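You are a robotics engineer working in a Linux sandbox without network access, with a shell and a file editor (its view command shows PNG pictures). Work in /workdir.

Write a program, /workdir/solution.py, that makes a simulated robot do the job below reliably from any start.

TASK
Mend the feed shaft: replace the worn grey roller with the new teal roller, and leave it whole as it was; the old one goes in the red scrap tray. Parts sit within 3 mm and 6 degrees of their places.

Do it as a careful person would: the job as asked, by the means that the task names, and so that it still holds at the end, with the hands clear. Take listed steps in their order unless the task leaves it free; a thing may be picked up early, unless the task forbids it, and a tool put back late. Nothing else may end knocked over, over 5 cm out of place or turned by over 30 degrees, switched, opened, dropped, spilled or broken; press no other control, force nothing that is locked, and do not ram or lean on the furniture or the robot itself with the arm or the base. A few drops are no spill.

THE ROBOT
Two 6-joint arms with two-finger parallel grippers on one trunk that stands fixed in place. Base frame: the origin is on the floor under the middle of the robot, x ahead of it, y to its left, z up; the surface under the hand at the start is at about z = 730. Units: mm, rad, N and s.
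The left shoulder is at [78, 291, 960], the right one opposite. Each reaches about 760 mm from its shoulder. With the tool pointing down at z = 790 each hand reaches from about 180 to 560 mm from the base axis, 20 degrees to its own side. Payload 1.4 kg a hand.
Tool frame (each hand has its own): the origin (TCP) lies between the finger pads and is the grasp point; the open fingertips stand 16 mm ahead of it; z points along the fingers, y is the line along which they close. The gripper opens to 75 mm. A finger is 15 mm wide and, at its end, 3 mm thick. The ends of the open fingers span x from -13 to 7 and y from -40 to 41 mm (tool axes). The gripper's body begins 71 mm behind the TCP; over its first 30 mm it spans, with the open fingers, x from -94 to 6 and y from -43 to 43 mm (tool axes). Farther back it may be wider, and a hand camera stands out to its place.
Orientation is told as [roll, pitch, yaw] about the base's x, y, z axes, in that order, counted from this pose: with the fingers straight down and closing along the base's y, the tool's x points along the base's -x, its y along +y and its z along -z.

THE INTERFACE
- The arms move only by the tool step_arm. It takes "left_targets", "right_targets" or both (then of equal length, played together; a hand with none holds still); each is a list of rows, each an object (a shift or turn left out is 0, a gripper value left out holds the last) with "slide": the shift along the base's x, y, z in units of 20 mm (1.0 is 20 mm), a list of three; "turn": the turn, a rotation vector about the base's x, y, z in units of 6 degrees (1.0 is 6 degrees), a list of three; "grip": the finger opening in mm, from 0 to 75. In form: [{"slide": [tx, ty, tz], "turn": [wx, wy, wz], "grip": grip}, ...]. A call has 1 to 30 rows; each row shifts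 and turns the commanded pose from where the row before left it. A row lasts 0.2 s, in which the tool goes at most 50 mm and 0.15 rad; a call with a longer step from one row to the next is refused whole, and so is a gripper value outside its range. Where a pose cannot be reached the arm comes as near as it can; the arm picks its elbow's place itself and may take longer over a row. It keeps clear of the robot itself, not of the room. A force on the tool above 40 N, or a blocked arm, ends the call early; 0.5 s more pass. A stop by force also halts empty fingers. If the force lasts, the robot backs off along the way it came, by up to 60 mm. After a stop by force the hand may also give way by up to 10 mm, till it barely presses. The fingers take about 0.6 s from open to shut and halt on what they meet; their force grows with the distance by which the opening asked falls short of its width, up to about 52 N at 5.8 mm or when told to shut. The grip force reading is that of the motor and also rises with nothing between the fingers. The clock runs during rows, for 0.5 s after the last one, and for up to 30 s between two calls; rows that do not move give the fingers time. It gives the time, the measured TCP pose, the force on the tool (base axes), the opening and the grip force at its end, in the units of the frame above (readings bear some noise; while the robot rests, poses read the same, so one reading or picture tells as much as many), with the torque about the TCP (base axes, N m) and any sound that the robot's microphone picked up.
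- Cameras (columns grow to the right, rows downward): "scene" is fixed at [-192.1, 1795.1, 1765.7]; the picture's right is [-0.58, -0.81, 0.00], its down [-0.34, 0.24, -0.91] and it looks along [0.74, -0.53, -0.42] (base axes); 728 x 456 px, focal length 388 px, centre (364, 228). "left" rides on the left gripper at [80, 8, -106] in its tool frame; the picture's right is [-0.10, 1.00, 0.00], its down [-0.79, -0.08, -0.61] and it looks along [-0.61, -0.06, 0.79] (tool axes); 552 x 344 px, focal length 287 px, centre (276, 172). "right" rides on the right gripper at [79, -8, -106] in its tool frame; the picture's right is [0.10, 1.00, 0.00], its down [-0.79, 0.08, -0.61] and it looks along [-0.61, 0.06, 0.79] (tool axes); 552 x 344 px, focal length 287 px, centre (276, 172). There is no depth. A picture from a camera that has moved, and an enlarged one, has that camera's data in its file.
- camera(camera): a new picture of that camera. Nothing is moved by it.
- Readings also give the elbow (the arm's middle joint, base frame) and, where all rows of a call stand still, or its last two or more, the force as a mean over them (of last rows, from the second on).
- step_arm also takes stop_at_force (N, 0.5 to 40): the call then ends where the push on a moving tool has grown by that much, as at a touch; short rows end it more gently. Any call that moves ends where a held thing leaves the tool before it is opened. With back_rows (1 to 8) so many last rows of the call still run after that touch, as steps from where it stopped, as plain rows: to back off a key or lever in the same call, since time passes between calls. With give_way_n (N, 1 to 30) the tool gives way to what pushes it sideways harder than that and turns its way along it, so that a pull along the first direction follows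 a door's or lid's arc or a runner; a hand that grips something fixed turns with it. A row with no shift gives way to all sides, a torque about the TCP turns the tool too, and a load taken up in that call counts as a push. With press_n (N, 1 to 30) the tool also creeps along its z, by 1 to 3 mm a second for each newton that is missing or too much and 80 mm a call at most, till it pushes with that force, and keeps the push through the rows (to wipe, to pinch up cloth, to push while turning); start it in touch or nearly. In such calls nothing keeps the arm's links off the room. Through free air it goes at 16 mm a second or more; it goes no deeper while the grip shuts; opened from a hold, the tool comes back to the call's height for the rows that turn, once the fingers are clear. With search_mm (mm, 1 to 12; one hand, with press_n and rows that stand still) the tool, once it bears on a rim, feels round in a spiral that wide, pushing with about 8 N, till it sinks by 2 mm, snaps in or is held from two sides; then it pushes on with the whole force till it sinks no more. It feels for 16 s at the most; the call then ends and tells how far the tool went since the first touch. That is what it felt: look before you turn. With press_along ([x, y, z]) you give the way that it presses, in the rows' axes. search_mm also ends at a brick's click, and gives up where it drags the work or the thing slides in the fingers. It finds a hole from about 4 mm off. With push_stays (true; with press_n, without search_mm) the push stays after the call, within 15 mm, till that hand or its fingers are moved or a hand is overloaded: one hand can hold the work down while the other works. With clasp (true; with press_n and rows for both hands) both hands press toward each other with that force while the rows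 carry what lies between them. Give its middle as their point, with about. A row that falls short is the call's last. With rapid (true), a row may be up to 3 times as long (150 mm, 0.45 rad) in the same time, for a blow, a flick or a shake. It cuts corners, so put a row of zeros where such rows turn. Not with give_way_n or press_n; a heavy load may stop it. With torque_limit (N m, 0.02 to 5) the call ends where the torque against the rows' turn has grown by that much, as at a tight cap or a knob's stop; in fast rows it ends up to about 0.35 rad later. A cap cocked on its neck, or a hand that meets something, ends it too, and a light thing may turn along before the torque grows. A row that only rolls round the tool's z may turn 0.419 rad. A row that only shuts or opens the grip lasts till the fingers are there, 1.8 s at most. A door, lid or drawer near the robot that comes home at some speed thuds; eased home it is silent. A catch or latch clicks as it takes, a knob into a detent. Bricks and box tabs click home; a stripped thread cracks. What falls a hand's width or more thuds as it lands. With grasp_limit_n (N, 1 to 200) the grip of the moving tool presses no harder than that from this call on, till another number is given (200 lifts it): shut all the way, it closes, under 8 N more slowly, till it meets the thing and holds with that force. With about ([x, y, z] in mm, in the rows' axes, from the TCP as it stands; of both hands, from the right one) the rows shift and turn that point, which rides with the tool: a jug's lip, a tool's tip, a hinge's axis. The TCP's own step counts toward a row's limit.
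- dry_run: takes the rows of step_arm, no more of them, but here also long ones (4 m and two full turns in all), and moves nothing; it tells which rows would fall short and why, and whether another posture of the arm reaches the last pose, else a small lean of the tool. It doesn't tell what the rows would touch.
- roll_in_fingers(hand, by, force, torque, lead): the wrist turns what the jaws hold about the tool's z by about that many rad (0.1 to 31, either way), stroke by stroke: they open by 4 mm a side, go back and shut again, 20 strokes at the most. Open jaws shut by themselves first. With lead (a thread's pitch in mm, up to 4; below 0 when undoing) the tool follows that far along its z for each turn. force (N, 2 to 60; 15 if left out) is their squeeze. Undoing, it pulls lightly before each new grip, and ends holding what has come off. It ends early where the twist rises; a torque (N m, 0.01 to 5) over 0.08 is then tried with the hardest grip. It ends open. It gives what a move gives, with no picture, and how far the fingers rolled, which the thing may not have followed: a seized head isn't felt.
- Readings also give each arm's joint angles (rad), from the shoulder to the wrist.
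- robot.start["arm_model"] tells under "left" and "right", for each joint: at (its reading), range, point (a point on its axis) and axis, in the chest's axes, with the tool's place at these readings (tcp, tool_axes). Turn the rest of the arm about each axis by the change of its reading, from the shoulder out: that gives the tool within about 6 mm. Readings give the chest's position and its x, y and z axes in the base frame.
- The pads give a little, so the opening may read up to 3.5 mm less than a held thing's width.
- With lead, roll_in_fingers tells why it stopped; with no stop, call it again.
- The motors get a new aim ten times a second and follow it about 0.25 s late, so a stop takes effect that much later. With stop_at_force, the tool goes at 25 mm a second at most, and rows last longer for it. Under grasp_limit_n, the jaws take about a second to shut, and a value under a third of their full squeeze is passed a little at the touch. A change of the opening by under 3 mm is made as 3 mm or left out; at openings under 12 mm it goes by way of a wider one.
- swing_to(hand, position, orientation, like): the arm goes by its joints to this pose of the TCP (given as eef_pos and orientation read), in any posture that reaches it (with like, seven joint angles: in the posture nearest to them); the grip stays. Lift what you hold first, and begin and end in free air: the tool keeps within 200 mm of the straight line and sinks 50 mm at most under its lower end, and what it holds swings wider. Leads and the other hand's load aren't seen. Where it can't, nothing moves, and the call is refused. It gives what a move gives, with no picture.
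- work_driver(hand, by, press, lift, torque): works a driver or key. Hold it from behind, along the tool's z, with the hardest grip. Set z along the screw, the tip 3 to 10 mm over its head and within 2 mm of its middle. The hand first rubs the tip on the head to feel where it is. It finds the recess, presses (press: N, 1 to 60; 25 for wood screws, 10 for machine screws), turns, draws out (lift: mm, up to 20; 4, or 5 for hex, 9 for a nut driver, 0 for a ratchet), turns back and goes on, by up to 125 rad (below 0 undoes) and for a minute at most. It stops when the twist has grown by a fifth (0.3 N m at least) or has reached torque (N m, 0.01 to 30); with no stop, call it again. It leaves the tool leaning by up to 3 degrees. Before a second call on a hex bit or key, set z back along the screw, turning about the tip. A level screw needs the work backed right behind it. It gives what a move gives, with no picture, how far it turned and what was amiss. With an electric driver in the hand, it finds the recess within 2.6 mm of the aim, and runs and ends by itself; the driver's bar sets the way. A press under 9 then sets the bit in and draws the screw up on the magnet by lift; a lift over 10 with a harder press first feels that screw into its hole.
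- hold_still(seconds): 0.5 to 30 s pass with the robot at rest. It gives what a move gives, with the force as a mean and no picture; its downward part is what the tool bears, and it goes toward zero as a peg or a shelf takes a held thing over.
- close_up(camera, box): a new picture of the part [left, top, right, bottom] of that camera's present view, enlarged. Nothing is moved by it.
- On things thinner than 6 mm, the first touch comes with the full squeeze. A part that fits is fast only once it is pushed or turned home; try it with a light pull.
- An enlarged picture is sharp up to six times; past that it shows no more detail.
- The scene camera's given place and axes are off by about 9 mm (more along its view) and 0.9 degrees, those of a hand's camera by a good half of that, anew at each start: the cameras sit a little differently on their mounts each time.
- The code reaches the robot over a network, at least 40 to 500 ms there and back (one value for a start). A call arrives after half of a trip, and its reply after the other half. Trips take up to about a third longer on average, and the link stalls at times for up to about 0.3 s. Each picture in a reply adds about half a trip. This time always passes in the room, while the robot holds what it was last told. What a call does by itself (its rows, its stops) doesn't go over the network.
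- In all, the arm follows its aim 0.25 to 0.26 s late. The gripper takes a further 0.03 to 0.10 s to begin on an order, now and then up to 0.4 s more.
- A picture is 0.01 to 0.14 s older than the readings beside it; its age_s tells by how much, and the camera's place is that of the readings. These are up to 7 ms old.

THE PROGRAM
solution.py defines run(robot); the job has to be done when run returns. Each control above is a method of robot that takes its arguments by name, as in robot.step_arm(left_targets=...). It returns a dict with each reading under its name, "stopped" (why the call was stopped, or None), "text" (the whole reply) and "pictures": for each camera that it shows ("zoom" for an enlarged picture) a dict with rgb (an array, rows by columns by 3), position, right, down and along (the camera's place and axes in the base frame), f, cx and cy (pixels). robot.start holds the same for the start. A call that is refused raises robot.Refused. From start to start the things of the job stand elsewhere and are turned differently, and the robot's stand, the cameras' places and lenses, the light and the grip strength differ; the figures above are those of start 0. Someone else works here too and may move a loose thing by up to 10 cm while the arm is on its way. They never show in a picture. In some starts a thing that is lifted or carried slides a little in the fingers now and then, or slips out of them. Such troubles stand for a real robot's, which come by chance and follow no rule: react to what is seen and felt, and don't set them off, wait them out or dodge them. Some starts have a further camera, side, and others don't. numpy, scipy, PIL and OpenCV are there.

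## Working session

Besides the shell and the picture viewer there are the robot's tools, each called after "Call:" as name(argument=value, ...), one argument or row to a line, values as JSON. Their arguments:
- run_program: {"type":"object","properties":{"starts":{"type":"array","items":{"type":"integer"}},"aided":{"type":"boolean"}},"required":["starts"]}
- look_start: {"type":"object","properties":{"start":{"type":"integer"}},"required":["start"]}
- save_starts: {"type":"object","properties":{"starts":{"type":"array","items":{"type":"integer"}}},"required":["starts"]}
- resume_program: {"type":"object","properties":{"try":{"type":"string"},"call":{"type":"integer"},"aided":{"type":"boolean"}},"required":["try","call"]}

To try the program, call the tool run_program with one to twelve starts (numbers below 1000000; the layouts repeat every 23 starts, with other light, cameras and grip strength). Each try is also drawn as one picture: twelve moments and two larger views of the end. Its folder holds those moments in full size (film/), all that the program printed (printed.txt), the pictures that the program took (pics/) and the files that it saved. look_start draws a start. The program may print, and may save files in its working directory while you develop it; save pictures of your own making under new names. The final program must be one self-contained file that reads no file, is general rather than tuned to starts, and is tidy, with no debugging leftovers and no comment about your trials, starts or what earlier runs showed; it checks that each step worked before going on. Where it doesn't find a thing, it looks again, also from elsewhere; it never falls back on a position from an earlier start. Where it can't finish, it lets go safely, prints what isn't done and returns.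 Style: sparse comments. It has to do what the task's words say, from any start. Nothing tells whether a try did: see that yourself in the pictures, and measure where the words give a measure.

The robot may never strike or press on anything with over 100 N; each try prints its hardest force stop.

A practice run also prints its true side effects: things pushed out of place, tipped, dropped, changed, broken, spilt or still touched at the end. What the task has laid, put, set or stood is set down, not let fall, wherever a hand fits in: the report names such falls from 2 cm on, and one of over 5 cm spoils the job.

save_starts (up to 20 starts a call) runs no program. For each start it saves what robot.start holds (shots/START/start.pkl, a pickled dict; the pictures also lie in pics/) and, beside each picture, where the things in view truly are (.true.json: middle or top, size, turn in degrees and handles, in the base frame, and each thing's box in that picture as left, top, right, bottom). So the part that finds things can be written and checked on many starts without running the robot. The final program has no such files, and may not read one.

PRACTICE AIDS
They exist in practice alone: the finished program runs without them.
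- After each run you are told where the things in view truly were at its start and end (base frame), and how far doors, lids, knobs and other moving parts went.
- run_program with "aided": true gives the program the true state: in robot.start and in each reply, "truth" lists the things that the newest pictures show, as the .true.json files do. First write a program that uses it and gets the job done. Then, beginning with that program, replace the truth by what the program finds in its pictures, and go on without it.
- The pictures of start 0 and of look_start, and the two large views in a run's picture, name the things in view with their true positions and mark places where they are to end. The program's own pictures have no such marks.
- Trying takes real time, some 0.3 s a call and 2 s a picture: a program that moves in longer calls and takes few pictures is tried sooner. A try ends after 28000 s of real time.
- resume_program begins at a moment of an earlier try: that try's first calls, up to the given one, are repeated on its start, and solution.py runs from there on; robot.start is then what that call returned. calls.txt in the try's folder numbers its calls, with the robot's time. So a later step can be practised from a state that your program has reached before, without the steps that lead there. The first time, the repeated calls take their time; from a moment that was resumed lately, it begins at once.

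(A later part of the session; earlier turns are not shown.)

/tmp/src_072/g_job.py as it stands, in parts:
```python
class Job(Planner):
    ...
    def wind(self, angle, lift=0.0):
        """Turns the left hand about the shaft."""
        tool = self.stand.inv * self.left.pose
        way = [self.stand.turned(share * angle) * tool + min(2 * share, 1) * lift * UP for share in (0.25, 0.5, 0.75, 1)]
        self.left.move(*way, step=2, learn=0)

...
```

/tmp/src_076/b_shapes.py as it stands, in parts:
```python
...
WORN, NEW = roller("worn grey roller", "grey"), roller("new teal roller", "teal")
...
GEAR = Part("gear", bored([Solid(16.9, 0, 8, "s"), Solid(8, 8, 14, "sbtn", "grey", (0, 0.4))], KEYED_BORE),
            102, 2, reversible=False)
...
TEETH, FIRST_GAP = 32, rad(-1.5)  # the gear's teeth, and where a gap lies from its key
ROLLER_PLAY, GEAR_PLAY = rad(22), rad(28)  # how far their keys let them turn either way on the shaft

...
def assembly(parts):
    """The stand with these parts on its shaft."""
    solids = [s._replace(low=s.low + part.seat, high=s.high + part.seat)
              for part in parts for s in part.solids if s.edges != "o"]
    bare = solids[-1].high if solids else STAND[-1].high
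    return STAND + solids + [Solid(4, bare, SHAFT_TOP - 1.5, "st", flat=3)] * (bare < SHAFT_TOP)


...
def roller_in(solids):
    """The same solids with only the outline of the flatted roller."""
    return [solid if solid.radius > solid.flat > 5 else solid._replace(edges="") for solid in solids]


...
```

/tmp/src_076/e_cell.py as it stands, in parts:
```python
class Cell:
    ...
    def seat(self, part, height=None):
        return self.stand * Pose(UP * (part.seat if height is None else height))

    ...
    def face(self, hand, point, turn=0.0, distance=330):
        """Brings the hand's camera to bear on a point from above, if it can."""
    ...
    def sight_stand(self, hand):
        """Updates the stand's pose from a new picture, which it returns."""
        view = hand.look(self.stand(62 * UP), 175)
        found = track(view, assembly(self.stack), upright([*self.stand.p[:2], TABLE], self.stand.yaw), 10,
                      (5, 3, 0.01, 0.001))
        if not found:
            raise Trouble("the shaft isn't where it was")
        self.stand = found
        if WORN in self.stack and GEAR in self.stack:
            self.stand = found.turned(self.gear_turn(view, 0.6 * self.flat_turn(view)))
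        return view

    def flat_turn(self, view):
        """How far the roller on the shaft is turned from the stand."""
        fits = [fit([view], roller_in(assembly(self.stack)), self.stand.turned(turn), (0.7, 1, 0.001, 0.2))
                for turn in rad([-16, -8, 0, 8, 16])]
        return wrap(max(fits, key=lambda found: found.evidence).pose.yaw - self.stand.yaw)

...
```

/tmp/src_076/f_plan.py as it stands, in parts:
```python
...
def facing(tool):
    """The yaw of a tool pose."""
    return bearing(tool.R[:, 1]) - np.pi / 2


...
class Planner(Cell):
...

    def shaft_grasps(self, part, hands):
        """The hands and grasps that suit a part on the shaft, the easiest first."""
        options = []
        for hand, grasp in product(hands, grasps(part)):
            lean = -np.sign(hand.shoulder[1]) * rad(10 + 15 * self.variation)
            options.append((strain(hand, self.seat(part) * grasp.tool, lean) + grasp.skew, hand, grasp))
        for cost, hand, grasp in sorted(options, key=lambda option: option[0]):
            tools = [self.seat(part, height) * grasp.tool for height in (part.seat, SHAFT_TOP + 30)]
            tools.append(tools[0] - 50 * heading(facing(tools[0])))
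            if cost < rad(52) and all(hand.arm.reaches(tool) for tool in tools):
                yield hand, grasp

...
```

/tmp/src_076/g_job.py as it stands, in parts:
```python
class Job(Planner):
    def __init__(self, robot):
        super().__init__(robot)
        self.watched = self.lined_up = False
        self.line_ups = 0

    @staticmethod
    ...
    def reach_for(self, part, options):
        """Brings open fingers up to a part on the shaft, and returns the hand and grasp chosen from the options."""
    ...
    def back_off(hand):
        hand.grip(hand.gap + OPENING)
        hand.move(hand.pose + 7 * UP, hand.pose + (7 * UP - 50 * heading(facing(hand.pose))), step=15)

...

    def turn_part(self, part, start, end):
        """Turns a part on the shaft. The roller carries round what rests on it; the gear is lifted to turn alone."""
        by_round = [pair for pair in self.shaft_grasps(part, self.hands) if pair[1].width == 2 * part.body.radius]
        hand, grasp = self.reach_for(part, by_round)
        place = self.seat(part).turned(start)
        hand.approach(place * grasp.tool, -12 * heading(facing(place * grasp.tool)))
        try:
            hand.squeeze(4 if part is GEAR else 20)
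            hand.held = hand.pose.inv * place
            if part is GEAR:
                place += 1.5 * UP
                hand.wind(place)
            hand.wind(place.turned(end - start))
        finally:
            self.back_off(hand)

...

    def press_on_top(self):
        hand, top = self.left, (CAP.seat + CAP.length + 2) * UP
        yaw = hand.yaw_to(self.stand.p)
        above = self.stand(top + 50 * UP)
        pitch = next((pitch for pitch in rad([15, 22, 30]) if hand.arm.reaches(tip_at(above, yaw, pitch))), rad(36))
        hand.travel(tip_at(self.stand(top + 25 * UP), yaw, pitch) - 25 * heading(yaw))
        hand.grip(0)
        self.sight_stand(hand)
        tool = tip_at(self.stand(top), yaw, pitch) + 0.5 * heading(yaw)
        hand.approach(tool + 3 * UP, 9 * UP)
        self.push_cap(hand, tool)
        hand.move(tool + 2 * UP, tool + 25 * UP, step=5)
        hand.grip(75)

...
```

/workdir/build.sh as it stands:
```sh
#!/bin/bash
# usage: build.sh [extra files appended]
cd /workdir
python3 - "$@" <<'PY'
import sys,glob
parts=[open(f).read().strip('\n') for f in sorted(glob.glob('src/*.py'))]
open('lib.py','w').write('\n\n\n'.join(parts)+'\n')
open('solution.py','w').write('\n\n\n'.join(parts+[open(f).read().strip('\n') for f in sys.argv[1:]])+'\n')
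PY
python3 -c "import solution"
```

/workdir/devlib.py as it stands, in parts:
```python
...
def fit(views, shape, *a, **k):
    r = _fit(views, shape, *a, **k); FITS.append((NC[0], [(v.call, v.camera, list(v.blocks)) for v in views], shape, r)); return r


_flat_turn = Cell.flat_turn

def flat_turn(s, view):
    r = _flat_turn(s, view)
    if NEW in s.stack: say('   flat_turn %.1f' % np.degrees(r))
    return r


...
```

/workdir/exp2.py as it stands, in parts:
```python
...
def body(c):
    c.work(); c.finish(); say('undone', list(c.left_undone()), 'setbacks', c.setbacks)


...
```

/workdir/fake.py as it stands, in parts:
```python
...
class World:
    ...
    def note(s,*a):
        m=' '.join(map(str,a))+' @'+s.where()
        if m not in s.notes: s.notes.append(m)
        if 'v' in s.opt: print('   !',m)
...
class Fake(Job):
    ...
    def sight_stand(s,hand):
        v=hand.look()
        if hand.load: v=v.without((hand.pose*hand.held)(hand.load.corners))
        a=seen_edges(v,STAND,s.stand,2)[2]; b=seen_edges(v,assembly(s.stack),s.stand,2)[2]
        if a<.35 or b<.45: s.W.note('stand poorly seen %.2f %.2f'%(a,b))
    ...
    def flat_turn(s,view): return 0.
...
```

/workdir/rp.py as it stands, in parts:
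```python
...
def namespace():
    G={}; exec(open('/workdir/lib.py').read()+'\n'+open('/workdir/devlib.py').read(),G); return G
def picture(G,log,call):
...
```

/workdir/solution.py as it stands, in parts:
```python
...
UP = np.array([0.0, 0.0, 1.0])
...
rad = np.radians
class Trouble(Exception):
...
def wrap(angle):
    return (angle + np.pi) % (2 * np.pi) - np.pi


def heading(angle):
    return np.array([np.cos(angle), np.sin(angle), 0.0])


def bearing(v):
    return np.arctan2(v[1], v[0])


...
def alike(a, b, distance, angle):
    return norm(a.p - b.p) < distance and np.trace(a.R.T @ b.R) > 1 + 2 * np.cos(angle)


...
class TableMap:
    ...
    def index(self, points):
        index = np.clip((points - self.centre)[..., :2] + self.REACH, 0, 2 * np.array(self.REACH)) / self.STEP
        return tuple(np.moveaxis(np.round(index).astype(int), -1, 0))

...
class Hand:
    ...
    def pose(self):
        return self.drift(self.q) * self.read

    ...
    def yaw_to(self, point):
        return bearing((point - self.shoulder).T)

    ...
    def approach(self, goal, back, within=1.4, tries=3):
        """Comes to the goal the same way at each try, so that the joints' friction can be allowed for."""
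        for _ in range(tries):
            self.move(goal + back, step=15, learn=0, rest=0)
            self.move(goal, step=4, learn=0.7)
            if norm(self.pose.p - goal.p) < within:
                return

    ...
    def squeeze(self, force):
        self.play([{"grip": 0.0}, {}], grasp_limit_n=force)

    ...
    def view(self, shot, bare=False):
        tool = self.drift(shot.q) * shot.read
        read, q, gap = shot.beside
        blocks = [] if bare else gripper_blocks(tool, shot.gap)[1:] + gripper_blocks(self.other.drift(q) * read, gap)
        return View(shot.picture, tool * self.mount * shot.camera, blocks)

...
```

```bash
cd /workdir; ls runs | tail -20; for d in runs/077*/; do echo == $d; grep -v "^ *$" $d/log.txt | tail -60 | cut -c1-200; done
```

```text
072_start106
073_start106
074_start106
075_start106
076_start139
076_start140
076_start141
076_start143
076_start144
076_start147
076_start148
076_start151
076_start153
076_start154
076_start156
076_start275
077_start144
077_start153
077_start163
077_start167
== runs/077_start144/
[452]    flat_turn 20.2
[454]    sight_stand   q [0.76] F [-4.  1. -1.] gap 53.5
[454]    gear_turn View 0 -3.5 [22, 22, 6, -1]
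[454] reach_for teal list
[458]    sight_stand   q [0.61] F [-0.  0.  1.] gap 55.3
[464]      wind right 13.8 -> 20.9 (want 22.0) off [ 0.9 -1.  -0.2] [22, 22, 7, -1] [29, 29, 14, -1] gap 35.3 F [3. 1. 1.] z 839.0 775.0
[466]    turn_part teal 13.8 22.0 None [29, 29, 11, -1]
[466] reach_for gear list
[470]    sight_stand   q [0.73] F [-1.  0.  1.] gap 53.5
[474]      wind left 0.0 -> 0.0 (want 0.0) off [-0.3 -0.4 -1.5] [29, 29, 11, -1] [28, 28, 11, -1] gap 33.7 F [0. 0. 1.] z 840.0 775.0
[475]      wind left 0.0 -> -16.4 (want -17.0) off [-0.3  0.5 -1.2] [28, 28, 11, -1] [28, 28, -6, -1] gap 33.7 F [ 1. -2.  0.] z 840.0 775.0
[477]    turn_part gear 0 -17.0 None [28, 28, -6, -1]
[479]    sight_stand   q [0.75] F [-4.  3. -2.] gap 53.6
[479]    flat_turn 13.4
[481]    sight_stand   q [0.72] F [ 4. -3.  1.] gap 53.6
[481]    flat_turn 3.4
[481] reach_for teal list
[485]    sight_stand   q [0.61] F [1. 1. 0.] gap 55.3
[489]      wind right 8.4 -> -21.2 (want -22.0) off [-0.3  0.3 -0. ] [28, 28, -6, -1] [-2, -1, -27, -1] gap 35.3 F [-4. -5.  1.] z 839.0 775.0
[491]    turn_part teal 8.4 -22.0 None [-2, -1, -27, -1]
[491] reach_for gear list
[495]    sight_stand   q [0.81] F [ 2. -1. -0.] gap 53.6
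[501]      wind left 0.0 -> -0.0 (want 0.0) off [-0.4 -0.8 -1.3] [-2, -1, -26, -1] [-2, -1, -25, -1] gap 33.3 F [ 2. -1.  0.] z 839.0 775.0
[502]      wind left -0.0 -> 5.3 (want 6.0) off [-0.9 -0.4 -1.4] [-2, -1, -25, -1] [-2, -1, -22, -1] gap 33.1 F [ 3. -2.  0.] z 839.0 775.0
[504]    turn_part gear 0 6.0 None [-2, -2, -23, -1]
[504] reach_for teal list
[508]    sight_stand   q [0.67] F [ 0. -0.  2.] gap 55.3
[514]      wind right -22.0 -> -0.8 (want 0.0) off [ 0.4 -2.  -0.9] [-1, -1, -22, -1] [20, 20, -1, -1] gap 35.3 F [-3. -2. -0.] z 839.0 775.0
[516]    turn_part teal -22.0 0 None [20, 20, -1, -1]
[519]    sight_stand   q [0.72] F [-4.  3. -1.] gap 53.1
[519]    flat_turn 20.4
[521]    sight_stand   q [0.71] F [-1.  0. -1.] gap 53.1
[521]    flat_turn 5.6
[523]    sight_stand   q [0.73] F [-2.  1. -1.] gap 53.1
[523]    gear_turn View 0 0.4 [20, 20, -1, -1]
[523] true_up
[525]    sight_stand   q [0.72] F [-4.  2. -2.] gap 53.1
[525]    flat_turn 23.9
[527]    sight_stand   q [0.68] F [-2.  1. -0.] gap 53.1
[527]    flat_turn -3.7
[527] reach_for teal list
[531]    sight_stand   q [0.66] F [-0. -0.  1.] gap 55.3
[537]      wind right 10.1 -> 0.4 (want 0.0) off [-0.  -0.3 -0.6] [21, 21, -1, -1] [11, 11, -11, -1] gap 35.3 F [3. 1. 2.] z 839.0 775.0
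[539]    turn_part teal 10.1 0 None [11, 11, -11, -1]
[542]    sight_stand   q [0.78] F [-4.  2. -2.] gap 53.1
[542]    flat_turn 12.6
[544]    sight_stand   q [0.79] F [ 4. -2.  1.] gap 53.1
[544]    flat_turn 4.8
[544] reach_for teal list
[548]    sight_stand   q [0.67] F [0. 1. 1.] gap 55.3
[554]      wind right 8.7 -> 0.7 (want 0.0) off [-0.7  1.1  0.5] [10, 10, -11, -1] [2, 2, -20, -1] gap 35.3 F [-2. -3.  0.] z 839.0 775.0
[556]    turn_part teal 8.7 0 None [2, 2, -20, -1]
[559]    sight_stand   q [0.79] F [-4.  2. -1.] gap 53.1
[559]    flat_turn 3.1
[561]    sight_stand   q [0.78] F [ 3. -3.  1.] gap 53.1
[561]    flat_turn 2.7
[561]    line_up False [2, 2, -20, -1]
[563]    find_tray  [429.76 294.73 734.  ] q [] F [ 4. -0.  1.] gap 53.1
[576] undone ["the keyed parts may not be in line with the shaft's flat"] setbacks 0
[576] cpu 37 MB 317
== runs/077_start153/
[384]    turn_part gear 0 -17.0 None [20, 13, 2, 1]
[386]    sight_stand   q [0.8] F [-4.  1. -2.] gap 53.8
[386]    flat_turn 17.6
[388]    sight_stand   q [0.71] F [ 4. -1.  1.] gap 53.8
[388]    flat_turn 17.5
[388] reach_for teal list
[391]    sight_stand   q [0.65] F [-0. -1.  2.] gap 56.8
[395]      wind left 17.5 -> -21.4 (want -22.0) off [-0.2 -1.3 -0.8] [20, 13, 2, 1] [-19, -23, -25, 1] gap 35.3 F [-2. -2.  6.] z 839.0 775.0
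[397]    turn_part teal 17.5 -22.0 None [-19, -23, -25, 1]
[397] reach_for gear list
[400]    sight_stand   q [0.63] F [-0.  0.  2.] gap 55.3
[404]      wind left 0.0 -> -0.0 (want 0.0) off [ 0.1  0.3 -1.1] [-19, -23, -24, 1] [-19, -23, -24, 1] gap 33.0 F [ 3. -2. -2.] z 839.0 775.0
[405]      wind left -0.0 -> 5.2 (want 6.0) off [-1.1 -0.9 -0.9] [-19, -23, -24, 1] [-19, -23, -22, 1] gap 32.8 F [ 3. -1. -0.] z 839.0 775.0
[407]    turn_part gear 0 6.0 None [-19, -23, -22, 1]
[407] reach_for teal list
[410]    sight_stand   q [0.68] F [-1.  2.  2.] gap 55.7
[416]      wind left -22.0 -> -0.6 (want 0.0) off [-0.1 -0.4  0.3] [-19, -22, -22, 1] [3, -5, -4, 1] gap 35.3 F [-3.  2.  1.] z 839.0 775.0
[418]    turn_part teal -22.0 0 None [3, -5, -4, 1]
[420]    sight_stand   q [0.79] F [-4.  1. -2.] gap 55.3
[420]    flat_turn 1.5
[422]    sight_stand   q [0.76] F [ 1. -1.  0.] gap 55.3
[422]    flat_turn 1.3
[424]    sight_stand   q [0.77] F [-0. -0. -2.] gap 55.3
[424]    gear_turn View 0 -5.3 [3, -5, -4, 1]
[424] reach_for teal list
[427]    sight_stand   q [0.72] F [-0. -1.  2.] gap 55.3
[433]      wind left 1.4 -> 21.2 (want 22.0) off [-0.6 -0.5 -0.1] [3, -4, -3, 1] [23, 16, 17, 1] gap 35.3 F [-2.  1.  2.] z 839.0 775.0
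[435]    turn_part teal 1.4 22.0 None [23, 16, 17, 1]
[435] reach_for gear list
[438]    sight_stand   q [0.64] F [ 0. -0.  2.] gap 55.3
[442]      wind left 0.0 -> -0.2 (want 0.0) off [-0.1 -0.2 -1.5] [23, 16, 17, 1] [23, 16, 17, 1] gap 33.7 F [ 1. -1. -0.] z 839.0 775.0
[443]      wind left -0.2 -> -16.8 (want -17.0) off [ 0.9  0.1 -1.2] [23, 16, 17, 1] [20, 9, 1, 1] gap 33.7 F [-1.  0.  0.] z 839.0 775.0
[445]    turn_part gear 0 -17.0 None [20, 10, 1, 1]
[447]    sight_stand   q [0.76] F [-4.  0. -0.] gap 53.8
[447]    flat_turn 16.8
[449]    sight_stand   q [0.74] F [ 4. -1.  1.] gap 53.8
[449]    flat_turn 17.7
[449] reach_for teal list
[452]    sight_stand   q [0.64] F [ 0. -0.  1.] gap 56.8
[456]      wind left 17.2 -> -21.3 (want -22.0) off [0.4 0.1 0.1] [20, 10, 1, 1] [-18, -23, -24, 1] gap 35.1 F [0. 0. 3.] z 839.0 775.0
[458]    turn_part teal 17.2 -22.0 None [-17, -22, -23, 1]
[458] reach_for gear list
[461]    sight_stand   q [0.59] F [ 0. -0. -2.] gap 55.2
[467]      wind left 0.0 -> -0.1 (want 0.0) off [-0.2 -0.7 -1.2] [-17, -22, -23, 1] [-17, -22, -23, 1] gap 33.0 F [-1.  1.  0.] z 839.0 775.0
[468]      wind left -0.1 -> 5.2 (want 6.0) off [-0.5 -1.5 -0.9] [-17, -22, -23, 1] [-17, -22, -17, 1] gap 33.0 F [-2.  0. -0.] z 840.0 775.0
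[470]    turn_part gear 0 6.0 None [-17, -22, -17, 1]
[470] reach_for teal list
[473]    sight_stand   q [0.69] F [1. 0. 2.] gap 56.1
[477]      wind left -22.0 -> -0.7 (want 0.0) off [-0.7 -1.3  0.4] [-17, -22, -18, 1] [4, 0, 5, 1] gap 35.3 F [-0.  1.  1.] z 839.0 775.0
[479]    turn_part teal -22.0 0 None [4, 0, 5, 1]
[481]    sight_stand   q [0.78] F [-4.  0. -2.] gap 55.3
[481]    flat_turn 2.8
[483]    sight_stand   q [0.78] F [ 3. -0.  0.] gap 55.3
[483]    flat_turn 2.1
[485]    sight_stand   q [0.79] F [ 2. -0.  1.] gap 55.3
[485]    gear_turn View 0 3.1 [4, 0, 5, 1]
[485]    line_up True [4, 0, 5, 1]
[487]    find_tray  [526.35 337.06 734.  ] q [] F [-0. -0. -1.] gap 55.3
[500] undone [] setbacks 2
[500] cpu 39 MB 310
== runs/077_start163/
[312]    inspect False [429.57  38.4  741.  ] q [0.15 0.   0.06]
[329]    inspect True <[513.6 -14.9 730.3] tilt [ 0. -0.] yaw 6> q [0.55 0.54 0.92]
[329] pick L cap G(yaw 80 pitch 30)
[333]    sight True <[513.5 -14.1 731.9] tilt [-0.  0.] yaw -114> q [0.89] F [-2.  2.  1.] gap 37.0
[337]    close_on   q [] F [ 4. -2.  0.] gap 16.0
[339]    see_load  <[-0.7 -5.9 16.7] tilt [ 5.1 28.2] z-0.87 yaw 80> q [1. 1.] F [ 1. -0. -2.] gap 16.0
[339] put_on L
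[343]    sight_stand   q [0.76] F [-0. -0.  2.] gap 74.9
[343]    watch True  q [0.76] F [-0. -0.  2.] gap 74.9
[345]    see_load  <[-1.2 -5.4 16.9] tilt [ 5.1 28.2] z-0.87 yaw 80> q [1. 1.] F [-3.  2.  0.] gap 16.0
[348]    gauge  <[ -1.6   2.5 132.3] tilt [ 0.8 -0.2] yaw -0> q [0.79 0.73 0.95] F [-2.  1.  0.] gap 16.0
[352]    gauge  <[ -0.    0.  128.9] tilt [0.3 0.1] yaw -0> q [0.88 0.75 0.95] F [0. 0. 1.] gap 16.0
[357]    ease_on  <[ -0.4  -0.1 118.4] tilt [0.3 0.2] yaw -0> q [] F [-2.  3.  1.] gap 16.0
[359]    gauge  <[  0.1   0.7 118.2] tilt [0.3 0.2] yaw -0> q [0.85 0.75 0.64] F [-2.  3.  1.] gap 16.0
[359]    threaded True  q [0.85 0.75 0.64] F [-2.  3.  1.] gap 16.0
[359] push_cap L <[410.7 -52.2 865.3] tilt [ 13.9 -24.9] z-0.87 yaw -60>
  ! 363 heard: snap 
[368]    sight_stand   q [0.83] F [ 4. -2. -0.] gap 35.7
[368]    seated True  q [0.75 0.83 0.85]
[368] check
[371]    sight_stand   q [0.87] F [-3.  3. -2.] gap 35.7
[371]    flat_turn -1.3
[373]    sight_stand   q [0.85] F [-4.  5. -2.] gap 35.7
[373]    flat_turn -1.4
[373] reach_for teal list
[377]    sight_stand   q [0.75] F [-1. -1.  1.] gap 55.9
[383]      wind right -1.4 -> 21.0 (want 22.0) off [-1.1 -0.6 -0.2] [0, 0, 0, 1] [22, 23, 23, 1] gap 35.3 F [-4. -2.  4.] z 839.0 775.0
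[385]    turn_part teal -1.4 22.0 None [22, 23, 22, 1]
[385] reach_for gear list
[388]    sight_stand   q [0.66] F [1. 0. 1.] gap 55.3
[392]      wind right -0.0 -> -0.1 (want 0.0) off [ 0.4 -0.6 -1.1] [22, 23, 22, 1] [22, 23, 22, 1] gap 33.2 F [ 1.  1. -1.] z 839.0 775.0
[393]      wind right -0.1 -> -16.5 (want -17.0) off [ 0.5  0.7 -1.1] [22, 23, 22, 1] [18, 15, 5, 1] gap 33.2 F [4. 2. 0.] z 839.0 775.0
[395]    turn_part gear 0 -17.0 None [18, 16, 6, 1]
[398]    sight_stand   q [0.7] F [-3.  3. -1.] gap 35.7
[398]    flat_turn 17.3
[400]    sight_stand   q [0.74] F [-0.  1.  1.] gap 35.7
[400]    flat_turn 16.2
[400] reach_for teal list
[404]    sight_stand   q [0.67] F [-1.  0.  2.] gap 56.2
[410]      wind right 16.7 -> -21.7 (want -22.0) off [-1.  -1.1 -0.3] [17, 16, 6, 1] [-21, -21, -26, 1] gap 35.1 F [-3. -4.  5.] z 839.0 775.0
[412]    turn_part teal 16.7 -22.0 None [-21, -21, -25, 1]
[412] reach_for gear list
[415]    sight_stand   q [0.69] F [-2. -1.  1.] gap 55.3
[419]      wind right -0.0 -> 0.0 (want 0.0) off [-0.2  0.4 -1.1] [-21, -21, -26, 1] [-21, -21, -26, 1] gap 32.9 F [ 0. -0. -0.] z 839.0 775.0
[420]      wind right 0.0 -> 5.6 (want 6.0) off [ 0.6 -0.6 -0.6] [-21, -21, -26, 1] [-21, -21, -21, 1] gap 32.9 F [-1.  0.  0.] z 840.0 775.0
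[422]    turn_part gear 0 6.0 None [-21, -21, -21, 1]
[422] reach_for teal list
[425]    sight_stand   q [0.67] F [ 0. -0.  3.] gap 55.9
[429]      wind right -22.0 -> -0.4 (want 0.0) off [ 0.7 -0.6 -0.4] [-21, -21, -21, 1] [0, 0, 0, 1] gap 35.3 F [-3. -2.  2.] z 839.0 775.0
[431]    turn_part teal -22.0 0 None [0, 0, 0, 1]
[434]    sight_stand   q [0.88] F [-3.  4. -2.] gap 35.7
[434]    flat_turn -0.6
[436]    sight_stand   q [0.83] F [-4.  5. -1.] gap 35.7
[436]    flat_turn -0.7
[438]    sight_stand   q [0.9] F [ 3. -5.  2.] gap 35.7
[438]    gear_turn View 0 -0.2 [0, 0, 0, 1]
[438]    line_up True [0, 0, 0, 1]
[440]    find_tray  [297.71 108.47 734.  ] q [] F [ 1. -1.  1.] gap 35.7
[453] undone [] setbacks 1
[453] cpu 36 MB 308
== runs/077_start167/
[357]    turn_part gear 0 -17.0 None [22, 25, 6, -1]
[359]    sight_stand   q [0.74] F [-4.  3. -1.] gap 53.3
[359]    flat_turn 6.3
[361]    sight_stand   q [0.75] F [ 4. -2.  1.] gap 53.3
[361]    flat_turn 11.0
[361] reach_for teal list
[365]    sight_stand   q [0.61] F [-3. -0.  2.] gap 55.2
[371]      wind right 8.7 -> -21.5 (want -22.0) off [-1.  -0.4  0.2] [22, 22, 4, -1] [-8, -6, -23, -1] gap 35.3 F [-1. -1.  1.] z 839.0 775.0
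[373]    turn_part teal 8.7 -22.0 None [-8, -6, -23, -1]
[373] reach_for gear list
[377]    sight_stand   q [0.67] F [1. 0. 2.] gap 53.3
[381]      wind left 0.0 -> -0.1 (want 0.0) off [-0.  -0.4 -1. ] [-8, -6, -23, -1] [-8, -6, -23, -1] gap 33.4 F [ 3. -1. -0.] z 839.0 775.0
[382]      wind left -0.1 -> 5.7 (want 6.0) off [-0.3 -0.6 -0.9] [-8, -6, -23, -1] [-7, -5, -17, -1] gap 33.4 F [ 3. -1.  0.] z 839.0 775.0
[384]    turn_part gear 0 6.0 None [-7, -5, -17, -1]
[384] reach_for teal list
[388]    sight_stand   q [0.76] F [1. 2. 1.] gap 55.2
[394]      wind right -22.0 -> -1.2 (want 0.0) off [ 0.2 -1.5 -0.8] [-7, -6, -18, -1] [14, 15, 3, -1] gap 35.3 F [0. 1. 3.] z 839.0 775.0
[396]    turn_part teal -22.0 0 None [14, 15, 3, -1]
[399]    sight_stand   q [0.75] F [-4.  1. -1.] gap 53.3
[399]    flat_turn 15.1
[401]    sight_stand   q [0.75] F [ 4. -3.  2.] gap 53.3
[401]    flat_turn 16.0
[403]    sight_stand   q [0.76] F [-4.  1. -1.] gap 53.3
[403]    gear_turn View 0 4.0 [14, 15, 3, -1]
[403] reach_for teal list
[407]    sight_stand   q [0.66] F [-2. -1.  2.] gap 55.2
[415]      wind right 15.5 -> 20.9 (want 22.0) off [ 1.1 -1.5 -0. ] [14, 14, 2, -1] [19, 19, 7, -1] gap 35.3 F [-4. -3.  0.] z 839.0 775.0
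[417]    turn_part teal 15.5 22.0 None [19, 19, 7, -1]
[417] reach_for gear list
[421]    sight_stand   q [0.75] F [-0. -0.  1.] gap 53.3
[425]      wind left 0.0 -> -0.2 (want 0.0) off [ 0.  -0.  -1.2] [19, 19, 4, -1] [19, 19, 4, -1] gap 33.1 F [ 3. -2.  2.] z 839.0 775.0
[426]      wind left -0.2 -> -16.7 (want -17.0) off [ 0.6  1.4 -0.6] [19, 19, 4, -1] [17, 14, -13, -1] gap 33.1 F [-1. -0.  1.] z 840.0 775.0
[428]    turn_part gear 0 -17.0 None [17, 14, -12, -1]
[430]    sight_stand   q [0.75] F [-3.  1. -1.] gap 53.3
[430]    flat_turn 18.3
[432]    sight_stand   q [0.74] F [ 1. -1. -0.] gap 53.3
[432]    flat_turn 14.2
[432] reach_for teal list
[436]    sight_stand   q [0.62] F [ 0. -0.  2.] gap 55.2
[440]      wind right 16.2 -> -21.4 (want -22.0) off [-0.5 -0.5  0. ] [16, 14, -12, -1] [-21, -21, -31, -1] gap 35.3 F [-2. -2.  2.] z 839.0 775.0
[442]    turn_part teal 16.2 -22.0 None [-21, -20, -31, -1]
[442] reach_for gear list
[446]    sight_stand   q [0.7] F [0. 0. 1.] gap 53.3
[452]      wind left -0.0 -> 0.0 (want 0.0) off [ 0.  -0.3 -1.3] [-21, -20, -31, -1] [-21, -20, -31, -1] gap 32.4 F [-4.  2. -1.] z 839.0 775.0
[453]      wind left 0.0 -> 5.4 (want 6.0) off [-0.2 -0.5 -1. ] [-21, -20, -31, -1] [-21, -20, -26, -1] gap 32.4 F [ 0.  1. -0.] z 839.0 775.0
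[455]    turn_part gear 0 6.0 None [-21, -20, -25, -1]
[455] reach_for teal list
[459]    sight_stand   q [0.7] F [-1. -0.  1.] gap 55.2
[463]      wind right -22.0 -> -0.6 (want 0.0) off [ 0.6  0.4 -0. ] [-21, -20, -24, -1] [0, 1, -2, -1] gap 35.3 F [3. 2. 2.] z 839.0 775.0
[465]    turn_part teal -22.0 0 None [0, 0, -3, -1]
[468]    sight_stand   q [0.85] F [-4.  2. -2.] gap 52.6
[468]    flat_turn 0.6
[470]    sight_stand   q [0.84] F [ 2. -1.  1.] gap 52.6
[470]    flat_turn 2.0
[472]    sight_stand   q [0.86] F [-0. -1.  1.] gap 52.6
[472]    gear_turn View 0 -2.3 [0, 0, -3, -1]
[472]    line_up True [0, 0, -3, -1]
[474]    find_tray  [422.89 294.99 734.  ] q [] F [2. 0. 1.] gap 52.6
[487] undone [] setbacks 0
[487] cpu 34 MB 312
```

```bash
cd /workdir; time python3 /tmp/s3.py 077_start144 077_start153 077_start163 077_start167 2>&1 | awk '$6>100' | cut -c1-100; sed -n 10,22p fake.py | cut -c1-200; sed -n 118,175p fake.py | cut -c1-220
```

```text
ang  73 144 l d 172 true  29 err  -0.3  -0.6 gear   2.0 h 176
ang  76 144 l d 168 true  28 err  -1.8  -1.8 gear   1.4 h 300
ang  77 153 l d 127 true  20 err  -3.1  -3.1 gear  -2.2 h 324
ang  78 153 l d 125 true  20 err  -2.3  -2.3 gear  -1.8 h 324
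ang  81 167 l d 188 true  22 err  -0.3  -1.1 gear   0.8 h 180
ang  82 144 l d 173 true  21 err  -0.7  -0.7 gear   2.0 h 177
ang  82 144 l d 166 true  22 err -16.0  -2.0 gear   1.8 h 303
ang  82 144 l d 168 true  22 err  -0.5  -1.7 gear   1.8 h 301
ang  83 144 l d 172 true  20 err -15.0  -0.3 gear   2.0 h 177
ang  84 144 l d 168 true  20 err   3.0   3.0 gear   1.2 h 300
ang  84 144 l d 167 true  20 err -10.1 -10.1 gear   1.4 h 301
ang  84 144 l d 168 true  20 err -14.9 -10.4 gear   1.6 h 300
ang  84 144 l d 168 true  20 err  -2.3  -2.3 gear   1.1 h 300
ang  84 144 l d 168 true  20 err   2.1   2.1 gear   1.2 h 300
ang  85 167 l d 185 true  19 err -15.5  -1.2 gear   1.0 h 181
ang  86 167 l d 181 true  22 err -11.0  -2.7 gear   1.1 h 309
ang  87 153 l d 125 true   1 err  -0.7  -0.7 gear  -1.8 h 329
ang  90 144 l d 166 true  28 err   2.8   2.8 gear   0.8 h 302
ang  91 167 l d 181 true  17 err  -2.8  -2.8 gear   0.8 h 309
ang  93 144 l d 169 true  11 err  -6.2  -6.2 gear   1.4 h 301
ang  93 153 l d 166 true  20 err  -2.4  -2.4 gear  -1.4 h 300
ang  93 167 l d 181 true  14 err   2.0   2.0 gear   1.0 h 311
ang  93 167 l d 182 true  14 err  -6.3  -6.3 gear   1.0 h 310
ang  94 153 l d 167 true  20 err  -2.2  -2.2 gear  -1.8 h 302
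ang  94 153 l d 126 true   4 err  -1.1  -1.1 gear  -1.7 h 326
ang  95 144 l d 168 true   9 err   2.3   2.2 gear   1.0 h 301
ang  95 144 l d 168 true   9 err   2.3   2.3 gear   1.0 h 300
ang  96 153 l d 125 true   3 err  -1.8  -1.8 gear  -1.4 h 327
ang  96 153 l d 125 true   1 err  -0.6  -0.6 gear  -1.5 h 328
ang  97 144 l d 168 true  22 err   2.2   2.2 gear   1.7 h 302
ang  98 144 l d 166 true  20 err   3.8   3.8 gear   1.2 h 300
ang  98 144 l d 165 true  20 err   4.0   4.0 gear   1.0 h 301
ang  98 144 l d 166 true  20 err   4.0   4.0 gear   1.2 h 302
ang  99 144 l d 168 true  20 err   3.8   3.8 gear   1.2 h 303
ang  99 167 l d 180 true  22 err   1.6   1.6 gear   0.9 h 310
ang 101 163 l d 176 true  18 err  -0.6  -0.6 gear  -0.7 h 302
ang 102 144 l d 168 true   2 err   0.7   0.7 gear   1.8 h 301
ang 103 144 l d 171 true  -1 err   0.8   0.8 gear   1.5 h 177
ang 104 167 l d 182 true  17 err   1.6   1.6 gear   0.6 h 310
ang 104 144 l d 168 true  -0 err   1.6   1.6 gear   1.5 h 300
ang 104 144 l d 171 true  -2 err   1.2   1.2 gear   2.0 h 177
ang 105 163 l d 172 true   0 err  -0.4   0.0 gear  -0.2 h 302
ang 107 167 l d 181 true  14 err   1.0   1.0 gear   0.9 h 310
ang 107 167 l d 179 true   0 err   2.0   2.0 gear   0.7 h 311
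ang 107 167 l d 179 true   0 err   2.1   2.1 gear   0.7 h 311
ang 108 144 l d 167 true  11 err   1.6   1.6 gear   1.2 h 302
ang 109 153 l d 172 true  23 err  -1.4  -1.4 gear  -1.4 h 175
ang 109 167 l d 180 true  -2 err   0.7   0.7 gear   1.0 h 309
ang 110 153 l d 173 true  22 err  -1.7  -1.7 gear  -1.3 h 173
ang 110 144 l d 168 true   9 err   0.7   0.7 gear   1.1 h 303
ang 110 153 l d 205 true   4 err  -1.8  -1.8 gear  -1.5 h 270
ang 110 153 l d 205 true   4 err  -1.7  -1.7 gear  -1.7 h 270
ang 111 153 l d 205 true   3 err  -1.7  -1.7 gear  -1.2 h 269
ang 111 153 l d 205 true   3 err  -1.6  -1.6 gear  -1.0 h 268
ang 112 167 l d 186 true  -8 err   0.6   0.6 gear   0.9 h 180
ang 113 153 l d 206 true   1 err  -1.2  -1.2 gear  -1.2 h 269
ang 115 163 l d 171 true  18 err  -1.8  -1.8 gear  -0.8 h 303
ang 117 153 l d 167 true   1 err  -1.7  -1.7 gear  -1.4 h 301
ang 117 144 l d 173 true -14 err   1.3   1.3 gear   2.0 h 175
ang 117 144 l d 166 true   2 err   1.5   1.5 gear   1.8 h 303
ang 118 163 l d 171 true  -1 err  -0.4  -0.4 gear  -0.7 h 303
ang 118 144 l d 165 true  -0 err   0.9   0.9 gear   1.5 h 301
ang 119 163 l d 176 true   0 err  -0.6  -0.6 gear  -0.1 h 303
ang 122 167 l d 182 true   0 err   0.6   0.6 gear   0.7 h 310
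ang 123 167 l d 181 true  -2 err   0.4   0.4 gear   1.0 h 309
ang 125 167 l d 191 true -21 err   1.0   1.0 gear   0.5 h 180
ang 132 163 l d 170 true   0 err  -0.7  -0.7 gear  -0.3 h 303
ang 133 153 l d 165 true   1 err  -1.5  -1.5 gear  -1.3 h 302
ang 133 163 l d 171 true  -1 err  -0.3  -0.3 gear  -0.6 h 304
ang 134 153 l d 178 true  20 err  -1.8  -1.8 gear   2.0 h 103
ang 134 153 l d 180 true  20 err  -1.8  -1.8 gear   2.0 h 102
ang 138 153 l d 166 true   1 err  -1.5  -1.5 gear  -1.5 h 301
ang 143 163 r d 181 true -21 err   0.8   1.0 gear   2.0 h 173
ang 146 163 r d 185 true -21 err  10.5  10.5 gear   2.0 h  95
ang 149 153 l d 173 true -17 err  -3.6  -3.6 gear   2.0 h 170
ang 151 153 l d 168 true -19 err  -2.1  -2.1 gear  -1.4 h 172
ang 151 153 l d 178 true   3 err  -2.8  -2.8 gear   2.0 h 101
ang 153 153 l d 179 true   1 err  -2.5  -2.5 gear   2.0 h 100
ang 155 144 r d 190 true  28 err   0.4   0.4 gear   2.0 h  95
ang 158 167 r d 176 true -21 err   3.7   3.7 gear   2.0 h 100
ang 160 167 r d 175 true  22 err   1.5   1.5 gear   2.0 h 104
ang 161 144 r d 189 true  22 err   0.1   0.2 gear   2.0 h  95
ang 163 144 r d 190 true -14 err  -8.1  -8.1 gear   2.0 h  94
ang 163 144 r d 190 true  20 err   6.2   6.2 gear   2.0 h  96
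ang 163 144 r d 189 true  20 err   1.1   1.1 gear   2.0 h  98
ang 163 144 r d 189 true  20 err   1.0   1.1 gear   2.0 h  95
ang 166 167 r d 175 true  17 err   1.4   1.4 gear   2.0 h 103
ang 167 163 r d 185 true  -1 err   0.7   0.7 gear   2.0 h  96
ang 169 167 r d 175 true  14 err   8.8   8.8 gear   2.0 h 102
ang 171 167 r d 179 true  -7 err   7.0   7.0 gear   2.0 h 101
ang 171 153 l d 175 true -17 err  10.5  10.5 gear   2.0 h  99
ang 172 144 r d 191 true  11 err  14.7  -0.6 gear   3.9 h  95
ang 173 153 l d 178 true -19 err  12.4  12.4 gear   2.0 h  99
ang 174 144 r d 192 true   9 err  14.8  14.8 gear   2.0 h  95
ang 174 163 r d 185 true  18 err  -3.6  -3.6 gear   2.0 h  98
ang 175 163 r d 178 true  22 err   0.5   0.5 gear   2.0 h 173
ang 175 144 r d 192 true  -2 err  27.4 -17.3 gear   2.0 h  93
ang 176 167 r d 178 true  -2 err   2.1   2.1 gear   2.0 h 103
ang 176 144 r d 191 true  -1 err  26.4  25.2 gear   2.0 h  95
ang 176 144 r d 191 true  -0 err   2.7   2.7 gear   2.0 h  95
12:(472,-76,-124,545,-277,-154,465,127,-94,447,-287,-63,0),13:(440,51,-12,624,-154,-153,285,161,-50,601,-194,-48,44),14:(473,148,-91,398,-24,161,422,336,-95,380,-96,-73,-5),
15:(470,191,-55,450,-90,39,521,351,-72,502,-15,-82,0),16:(472,-8,-82,430,-259,179,457,166,-78,508,-277,-78,0),17:(478,63,-108,393,-240,-47,479,259,-87,408,-147,-96,10),
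18:(434,35,-86,400,-174,-173,613,128,-145,336,-149,-148,-40),19:(478,106,-153,494,-103,-151,579,323,-67,533,-147,-102,0),
20:(436,214,-95,545,-151,-41,412,361,-86,460,-125,-78,0),21:(486,103,-87,397,-107,5,431,275,-111,405,-180,-98,-10),22:(409,12,12,680.7,-188.8,0,278,164,-44,594,-89,-38,40)}
import os
def layout(n):
    if n<1000: return LAY[n%23]
    g=np.random.default_rng(n); th=g.choice([0,0,0,43,-43])+g.uniform(-7,7); F=upright([0,0,0],rad(th))
    s=np.array([g.uniform(460,550),g.uniform(-90,210),0]) if abs(th)<20 else np.array([g.uniform(415,450),g.uniform(-70,70),0])
    t=s+F([g.uniform(-80,80),g.uniform(150,250),0]); b=s+F([g.uniform(-90,60),-g.uniform(190,280),0]); r=b+F([g.uniform(-60,60),g.uniform(-80,80),0])
    return (*s[:2],th-90+g.uniform(-60,50),*r[:2],g.uniform(-180,180),*t[:2],th-90+g.uniform(-30,30),*b[:2],th-90,th)
class Refused(Exception): pass
class World:
        free=~so['leaflet']&~so['board']&(np.abs(W.tray.inv(C)[:,:2]).max(1)>68)&(f[:,0]>W.edge)&(C[:,0]>230)&(abs(f[:,1])<430)&(f[:,0]<np.where(abs(f[:,1])<260,W.leaf,250))
        m.room=m.STEP*inside(free.reshape(shape)); m.board=m.STEP*inside(so['board'].reshape(shape)); m.foreign,m.inland=m.sort_out()
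        if W.n<1000 and os.path.exists(f:='/tmp/tmv/map_%d.dat'%W.n): m.__dict__.update(pickle.load(open(f,'rb')))
    def sight_stand(s,hand):
        v=hand.look()
        if hand.load: v=v.without((hand.pose*hand.held)(hand.load.corners))
        a=seen_edges(v,STAND,s.stand,2)[2]; b=seen_edges(v,assembly(s.stack),s.stand,2)[2]
        if a<.35 or b<.45: s.W.note('stand poorly seen %.2f %.2f'%(a,b))
    def seated(s,view,part): return norm(s.W.at[part].p-s.seat(part).p)<4
    def see_load(s,hand): hand.seen=hand.held=s.W.h[hand.side]['held']
    def gauge(s,hand):
        if not s.watched: s.W.note('unwatched',hand.load.name)
        else:
            a=seen_edges(hand.other.look(),hand.load.solids,hand.pose*hand.held,2)[2]
            if a<.05: s.W.note('load poorly seen %.1f'%a,hand.load.name)
    def sight(s,hand,part):
        p=s.W.at[part]; a=seen_edges(hand.look(),part.solids,p,2)[2]
        if a<.5: s.W.note('part poorly seen %.1f'%a,part.name)
        if norm(p(part.middle)-s.places[part](part.middle))>20 or abs(p.axis@s.places[part].axis)<.95: s.lose(part,p(part.middle)); return False
        s.places[part]=Pose(p.p,s.places[part].R) if p.axis@s.places[part].axis>.99 else s.places[part]; return True
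    def find(s,part):
        p=s.W.at[part]; n=0; point=p(part.middle)
        for hand in sorted(s.hands,key=lambda hand:norm(hand.shoulder-point)):
            for turn in (-30,30):
                if n<2 and s.face(hand,point,turn): n+=s.past_stand(hand.look()).shows(point[None])[0]
        if n<2: s.W.note('views',n,part.name); raise Trouble('not found')
        if part is NEW and p.axis[2]<-.5: s.W.flipped=1
        s.places[part]=p*Pose(UP*part.length,spin([np.pi,0,0])) if part.reversible and p.axis[2]<-.5 else p; s.W.at[part]=s.places[part]
    def find_tray(s,hand):
        if not s.face(hand,s.tray,distance=380): raise Trouble('tray view')
        if hand.look().shows(s.W.tray(grid((60,60),(60,60),(0,1))+32*UP)).sum()<7: s.W.note('tray poorly seen')
    def find_stand(s):
        for turn in (25,-25):
            if not s.face(s.left,s.stand(70*UP),turn,290): s.W.note('no stand view')
    def flat_turn(s,view): return 0.
    def gear_turn(s,view,rough): return 0.
    def set_down(s,hand,place):
        t=hand.carrying(place); s.W.edges.append(int(s.W.frame.inv(place.p)[0]-s.W.edge))
        if 'v' in s.W.opt and s.W.opt.get('drop','#')=='#': print('   down',place.p,place.axis,'pitch %.0f facing %.0f'%tuple(np.degrees([np.arcsin(-t.R[2,0]),facing(t)])))
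        super().set_down(hand,place)
    def pick(s,hand,part,g):
        if 'v' in s.W.opt and s.W.opt.get('drop','#')=='#' and part not in s.stack: print('pick',hand.side,part.name,s.places[part].p,s.places[part].axis,'yaw %.0f pitch %.0f facing %.0f strain %.0f'%tuple(np.degrees([s.
        if not part.keyed and stands(s.places[part]): s.W.at[part]=Pose(s.W.at[part].p,s.places[part].R)
        super().pick(hand,part,g)
        if s.W.picks>int(s.W.opt.get('max',18)): s.setbacks=99; raise Trouble('too many')
def one(n,opt):
    W=World(n,opt); j=W.job=Fake(W); j.W=W; t=time.time()
    global print
    P=print; print=lambda *a:W.notes.append(' '.join(map(str,a))) if a[0]=='Setback:' and 'v' not in opt else P(*a)
    try: j.work(); j.finish()
    finally: print=P
    from collections import Counter
    P(n,'FLIPPED'*getattr(W,'flipped',0),'UNDONE' if list(j.left_undone()) else 'ok','picks',W.picks,W.edges[:7],'calls',W.calls,'t %.0f cpu %.0f'%(W.t,time.time()-t),'; '.join(k+'*%d'%c*(c>1) for k,c in Counter(W.notes)
if __name__=='__main__':
    opt=dict((a+'=').split('=')[:2] for a in sys.argv[1:] if not a[0].isdigit())
    for a in sys.argv[1:]:
        if a[0].isdigit():
            for b in a.split(','):
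real	0m15.635s
user	0m14.514s
sys	0m0.869s
```

```bash
cd /workdir; cat > /tmp/e1.py <<'EOF'
def edit(path, old, new):
    s = open(path).read(); assert s.count(old) == 1, (path, old, s.count(old)); open(path, 'w').write(s.replace(old, new))
def between(path, a, b, new):
    s = open(path).read(); i = s.index(a); j = s.index(b, i); open(path, 'w').write(s[:i] + new + s[j:])

edit('src/b_shapes.py', "ROLLER_PLAY, GEAR_PLAY = rad(22), rad(28)  # how far their keys let them turn either way on the shaft",
     "PLAY = rad(26.5)  # how far a keyed part can turn either way on the shaft")
edit('src/e_cell.py', "self.gear_turn(view, 0.6 * self.flat_turn(view))", "self.gear_turn(view, 0.6 * self.flat_turn(view, 0))")
between('src/e_cell.py', "    def flat_turn(self, view):", "    def gear_turn(", '''    def flat_turn(self, view, rough):
        """How far the roller on the shaft is turned from the stand, going by its flat from a rough value."""
        fits = [fit([view], roller_in(assembly(self.stack)), self.stand.turned(turn), (0.7, 1, 0.001, 0.2))
                for turn in rough + rad([-16, -8, 0, 8, 16])]
        return wrap(max(fits, key=lambda found: found.evidence).pose.yaw - self.stand.yaw)

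    def roller_turn(self, rough):
        """The same, from two new pictures that have the flat at a slant, where its turn shows best."""
        def misfit(hand, turn):
            return abs(abs(wrap(hand.yaw_to(self.stand.p) + rad(turn) - self.stand.yaw - rough)) - rad(120))

        turns = []
        for hand, turn in sorted(product(self.hands, range(-30, 31, 15)), key=lambda look: misfit(*look)):
            if self.face(hand, self.stand(70 * UP), turn, 290):
                turns.append(self.flat_turn(self.sight_stand(hand), rough))
            if len(turns) == 2:
                return np.mean(turns)
        raise Trouble("the shaft can't be looked at")

''')
edit('src/f_plan.py', "def shaft_grasps(self, part, hands):", "def shaft_grasps(self, part, hands, limit=52):")
edit('src/f_plan.py', "if cost < rad(52) and", "if cost < rad(limit) and")
edit('src/g_job.py', '''        self.watched = self.lined_up = False
        self.line_ups = 0
''', '''        self.watched = self.lined_up = self.doubtful = False
        self.turns = {NEW: 0.0, GEAR: 0.0}  # of the keyed parts on the shaft, as last measured or expected
        self.line_ups = 0
''')
between('src/g_job.py', "    def turn_part(self", "    def press_on_top(", '''    def turn_part(self, part, angle):
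        """Turns a part on the shaft. The roller carries round what rests on it; the gear is lifted to turn alone."""
        options = self.shaft_grasps(part, self.hands, 65)
        hand, grasp = self.reach_for(part, [pair for pair in options if pair[1].width == 2 * part.body.radius])
        place = self.seat(part).turned(self.turns[NEW] if part is NEW else 0)
        hand.approach(place * grasp.tool, -12 * heading(facing(place * grasp.tool)))
        try:
            hand.squeeze(4 if part is GEAR else 20)
            hand.held = hand.pose.inv * place
            if part is GEAR:
                place += 1.5 * UP
                hand.wind(place)
            hand.wind(place.turned(angle))
            self.turns[NEW] += angle * (1 if part is NEW else 0.12)
            self.turns[GEAR] += angle * (0.93 if part is NEW else 0.8)
        finally:
            self.back_off(hand)

    def gauge_turns(self):
        """Measures the keyed parts' turns; a gear nearly half a tooth from where it was expected may be misread."""
        self.turns[NEW] = self.roller_turn(self.turns[NEW])
        if GEAR in self.stack:
            self.face(self.left, self.stand(70 * UP), distance=290)
            turn = self.gear_turn(self.sight_stand(self.left), self.turns[GEAR])
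            self.doubtful |= abs(turn - self.turns[GEAR]) > rad(4.5)
            self.turns[GEAR] = turn

    def true_up(self):
        """Turns the keyed parts on the shaft back till they look in line with it, and tells whether they do."""
        for _ in range(5):
            self.gauge_turns()
            turned = [part for part, turn in self.turns.items() if part in self.stack and abs(turn) > rad(3.3)]
            if not turned:
                return True
            self.turn_part(turned[0], -self.turns[turned[0]])
        return False

    def line_up(self):
        """Brings the keyed parts to the middle of their play, since fitting the cap may shake them round.

        The cap hides the gear's key and its teeth look alike. So the gear is set ahead of the roller and is carried
        by it to the end of its play; from there on its teeth are followed.
        """
        stroke = PLAY - rad(4.5)
        while self.line_ups < 3:
            self.line_ups += 1
            self.turns[NEW] = self.roller_turn(self.turns[NEW])
            self.turn_part(NEW, stroke - self.turns[NEW])
            self.turn_part(GEAR, -stroke)
            self.turn_part(NEW, -stroke - self.turns[NEW])
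            self.turns[GEAR], self.doubtful = -PLAY, False
            self.gauge_turns()
            self.turn_part(GEAR, max(self.turns[NEW] - self.turns[GEAR], rad(5)))  # this also frees its key
            if self.true_up() and not self.doubtful:
                return True
        self.true_up()
        return False

''')
edit('devlib.py', '''def flat_turn(s, view):
    r = _flat_turn(s, view)''', '''def flat_turn(s, view, rough):
    r = _flat_turn(s, view, rough)''')
edit('fake.py', '''    def flat_turn(s,view): return 0.
    def gear_turn(s,view,rough): return 0.
''', '''    def flat_turn(s,view,rough):
        if NEW in s.stack:
            a=np.degrees(abs(wrap(bearing(s.stand.p-view.camera.p)-s.stand.yaw-rough)))
            if not 100<a<150: s.W.note('slant %.0f at %.0f'%(a,np.degrees(rough)))
        return rough
    def gear_turn(s,view,rough): return rough
''')
edit('fake.py', "s.W.note('stand poorly seen %.2f %.2f'%(a,b))\n", "s.W.note('stand poorly seen %.2f %.2f'%(a,b))\n        return v\n")
EOF
python3 /tmp/e1.py && ./build.sh && grep -n "PLAY" solution.py && awk 'length>120' solution.py; time /tmp/fk.sh 0-10 11-22
```

```text
254:PLAY = rad(26.5)  # how far a keyed part can turn either way on the shaft
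1986:        stroke = PLAY - rad(4.5)
1993:            self.turns[GEAR], self.doubtful = -PLAY, False
0  ok picks 10 [160, 132, 104, 188] calls 261 t 533 cpu 8 
1  ok picks 11 [104, 118, 76, 62, 188] calls 278 t 579 cpu 10 
2  ok picks 11 [192, 91, 160, 33, 162] calls 276 t 567 cpu 10 HIT leaflet right @pick<pick
3  ok picks 11 [118, 188, 132, 76, 90] calls 278 t 584 cpu 10 
4  ok picks 11 [118, 230, 174, 76, 160] calls 279 t 580 cpu 10 
5  ok picks 11 [90, 118, 76, 174, 159] calls 280 t 582 cpu 9 
6  ok picks 10 [76, 76, 160, 146] calls 264 t 544 cpu 8 
7  ok picks 11 [160, 90, 62, 118, 62] calls 282 t 602 cpu 10 
8  ok picks 11 [104, 118, 76, 62, 48] calls 280 t 580 cpu 11 
9  ok picks 11 [184, 55, 65, 144, 95] calls 284 t 603 cpu 10 
10  ok picks 11 [118, 76, 62, 132, 76] calls 275 t 570 cpu 10 
11  ok picks 11 [59, 80, 38, 22, 108] calls 278 t 583 cpu 10 
12  ok picks 11 [118, 76, 76, 202, 129] calls 282 t 590 cpu 9 
13  ok picks 11 [183, 182, 64, 37, 89] calls 277 t 569 cpu 9 short left miss 0 [ 165.  217. 1143.] @take_off
14  ok picks 10 [125, 184, 73, 64] calls 265 t 553 cpu 9 
15  ok picks 11 [90, 104, 76, 160, 216] calls 275 t 574 cpu 10 
16  ok picks 11 [132, 76, 76, 90, 48] calls 282 t 593 cpu 10 
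17  ok picks 11 [117, 67, 65, 89, 52] calls 281 t 587 cpu 10 
18  ok picks 10 [198, 141, 52, 47] calls 268 t 564 cpu 9 
19  ok picks 10 [160, 118, 90, 76] calls 261 t 535 cpu 8 
20  ok picks 11 [160, 230, 104, 174, 230] calls 279 t 584 cpu 11 
21  ok picks 11 [119, 179, 72, 70, 129] calls 282 t 599 cpu 11 
22  ok picks 12 [163, 42, 178, 107, 176, 203] calls 297 t 630 cpu 10 
real	1m57.240s
user	3m39.796s
sys	0m0.330s
```

```bash
cd /workdir; ./build.sh; cp solution.py /tmp/solution_078.py; rm -rf /tmp/src_078; cp -r src /tmp/src_078; python3 -m pyflakes solution.py 2>&1 | head
```

```text
python3.13: No module named pyflakes
```

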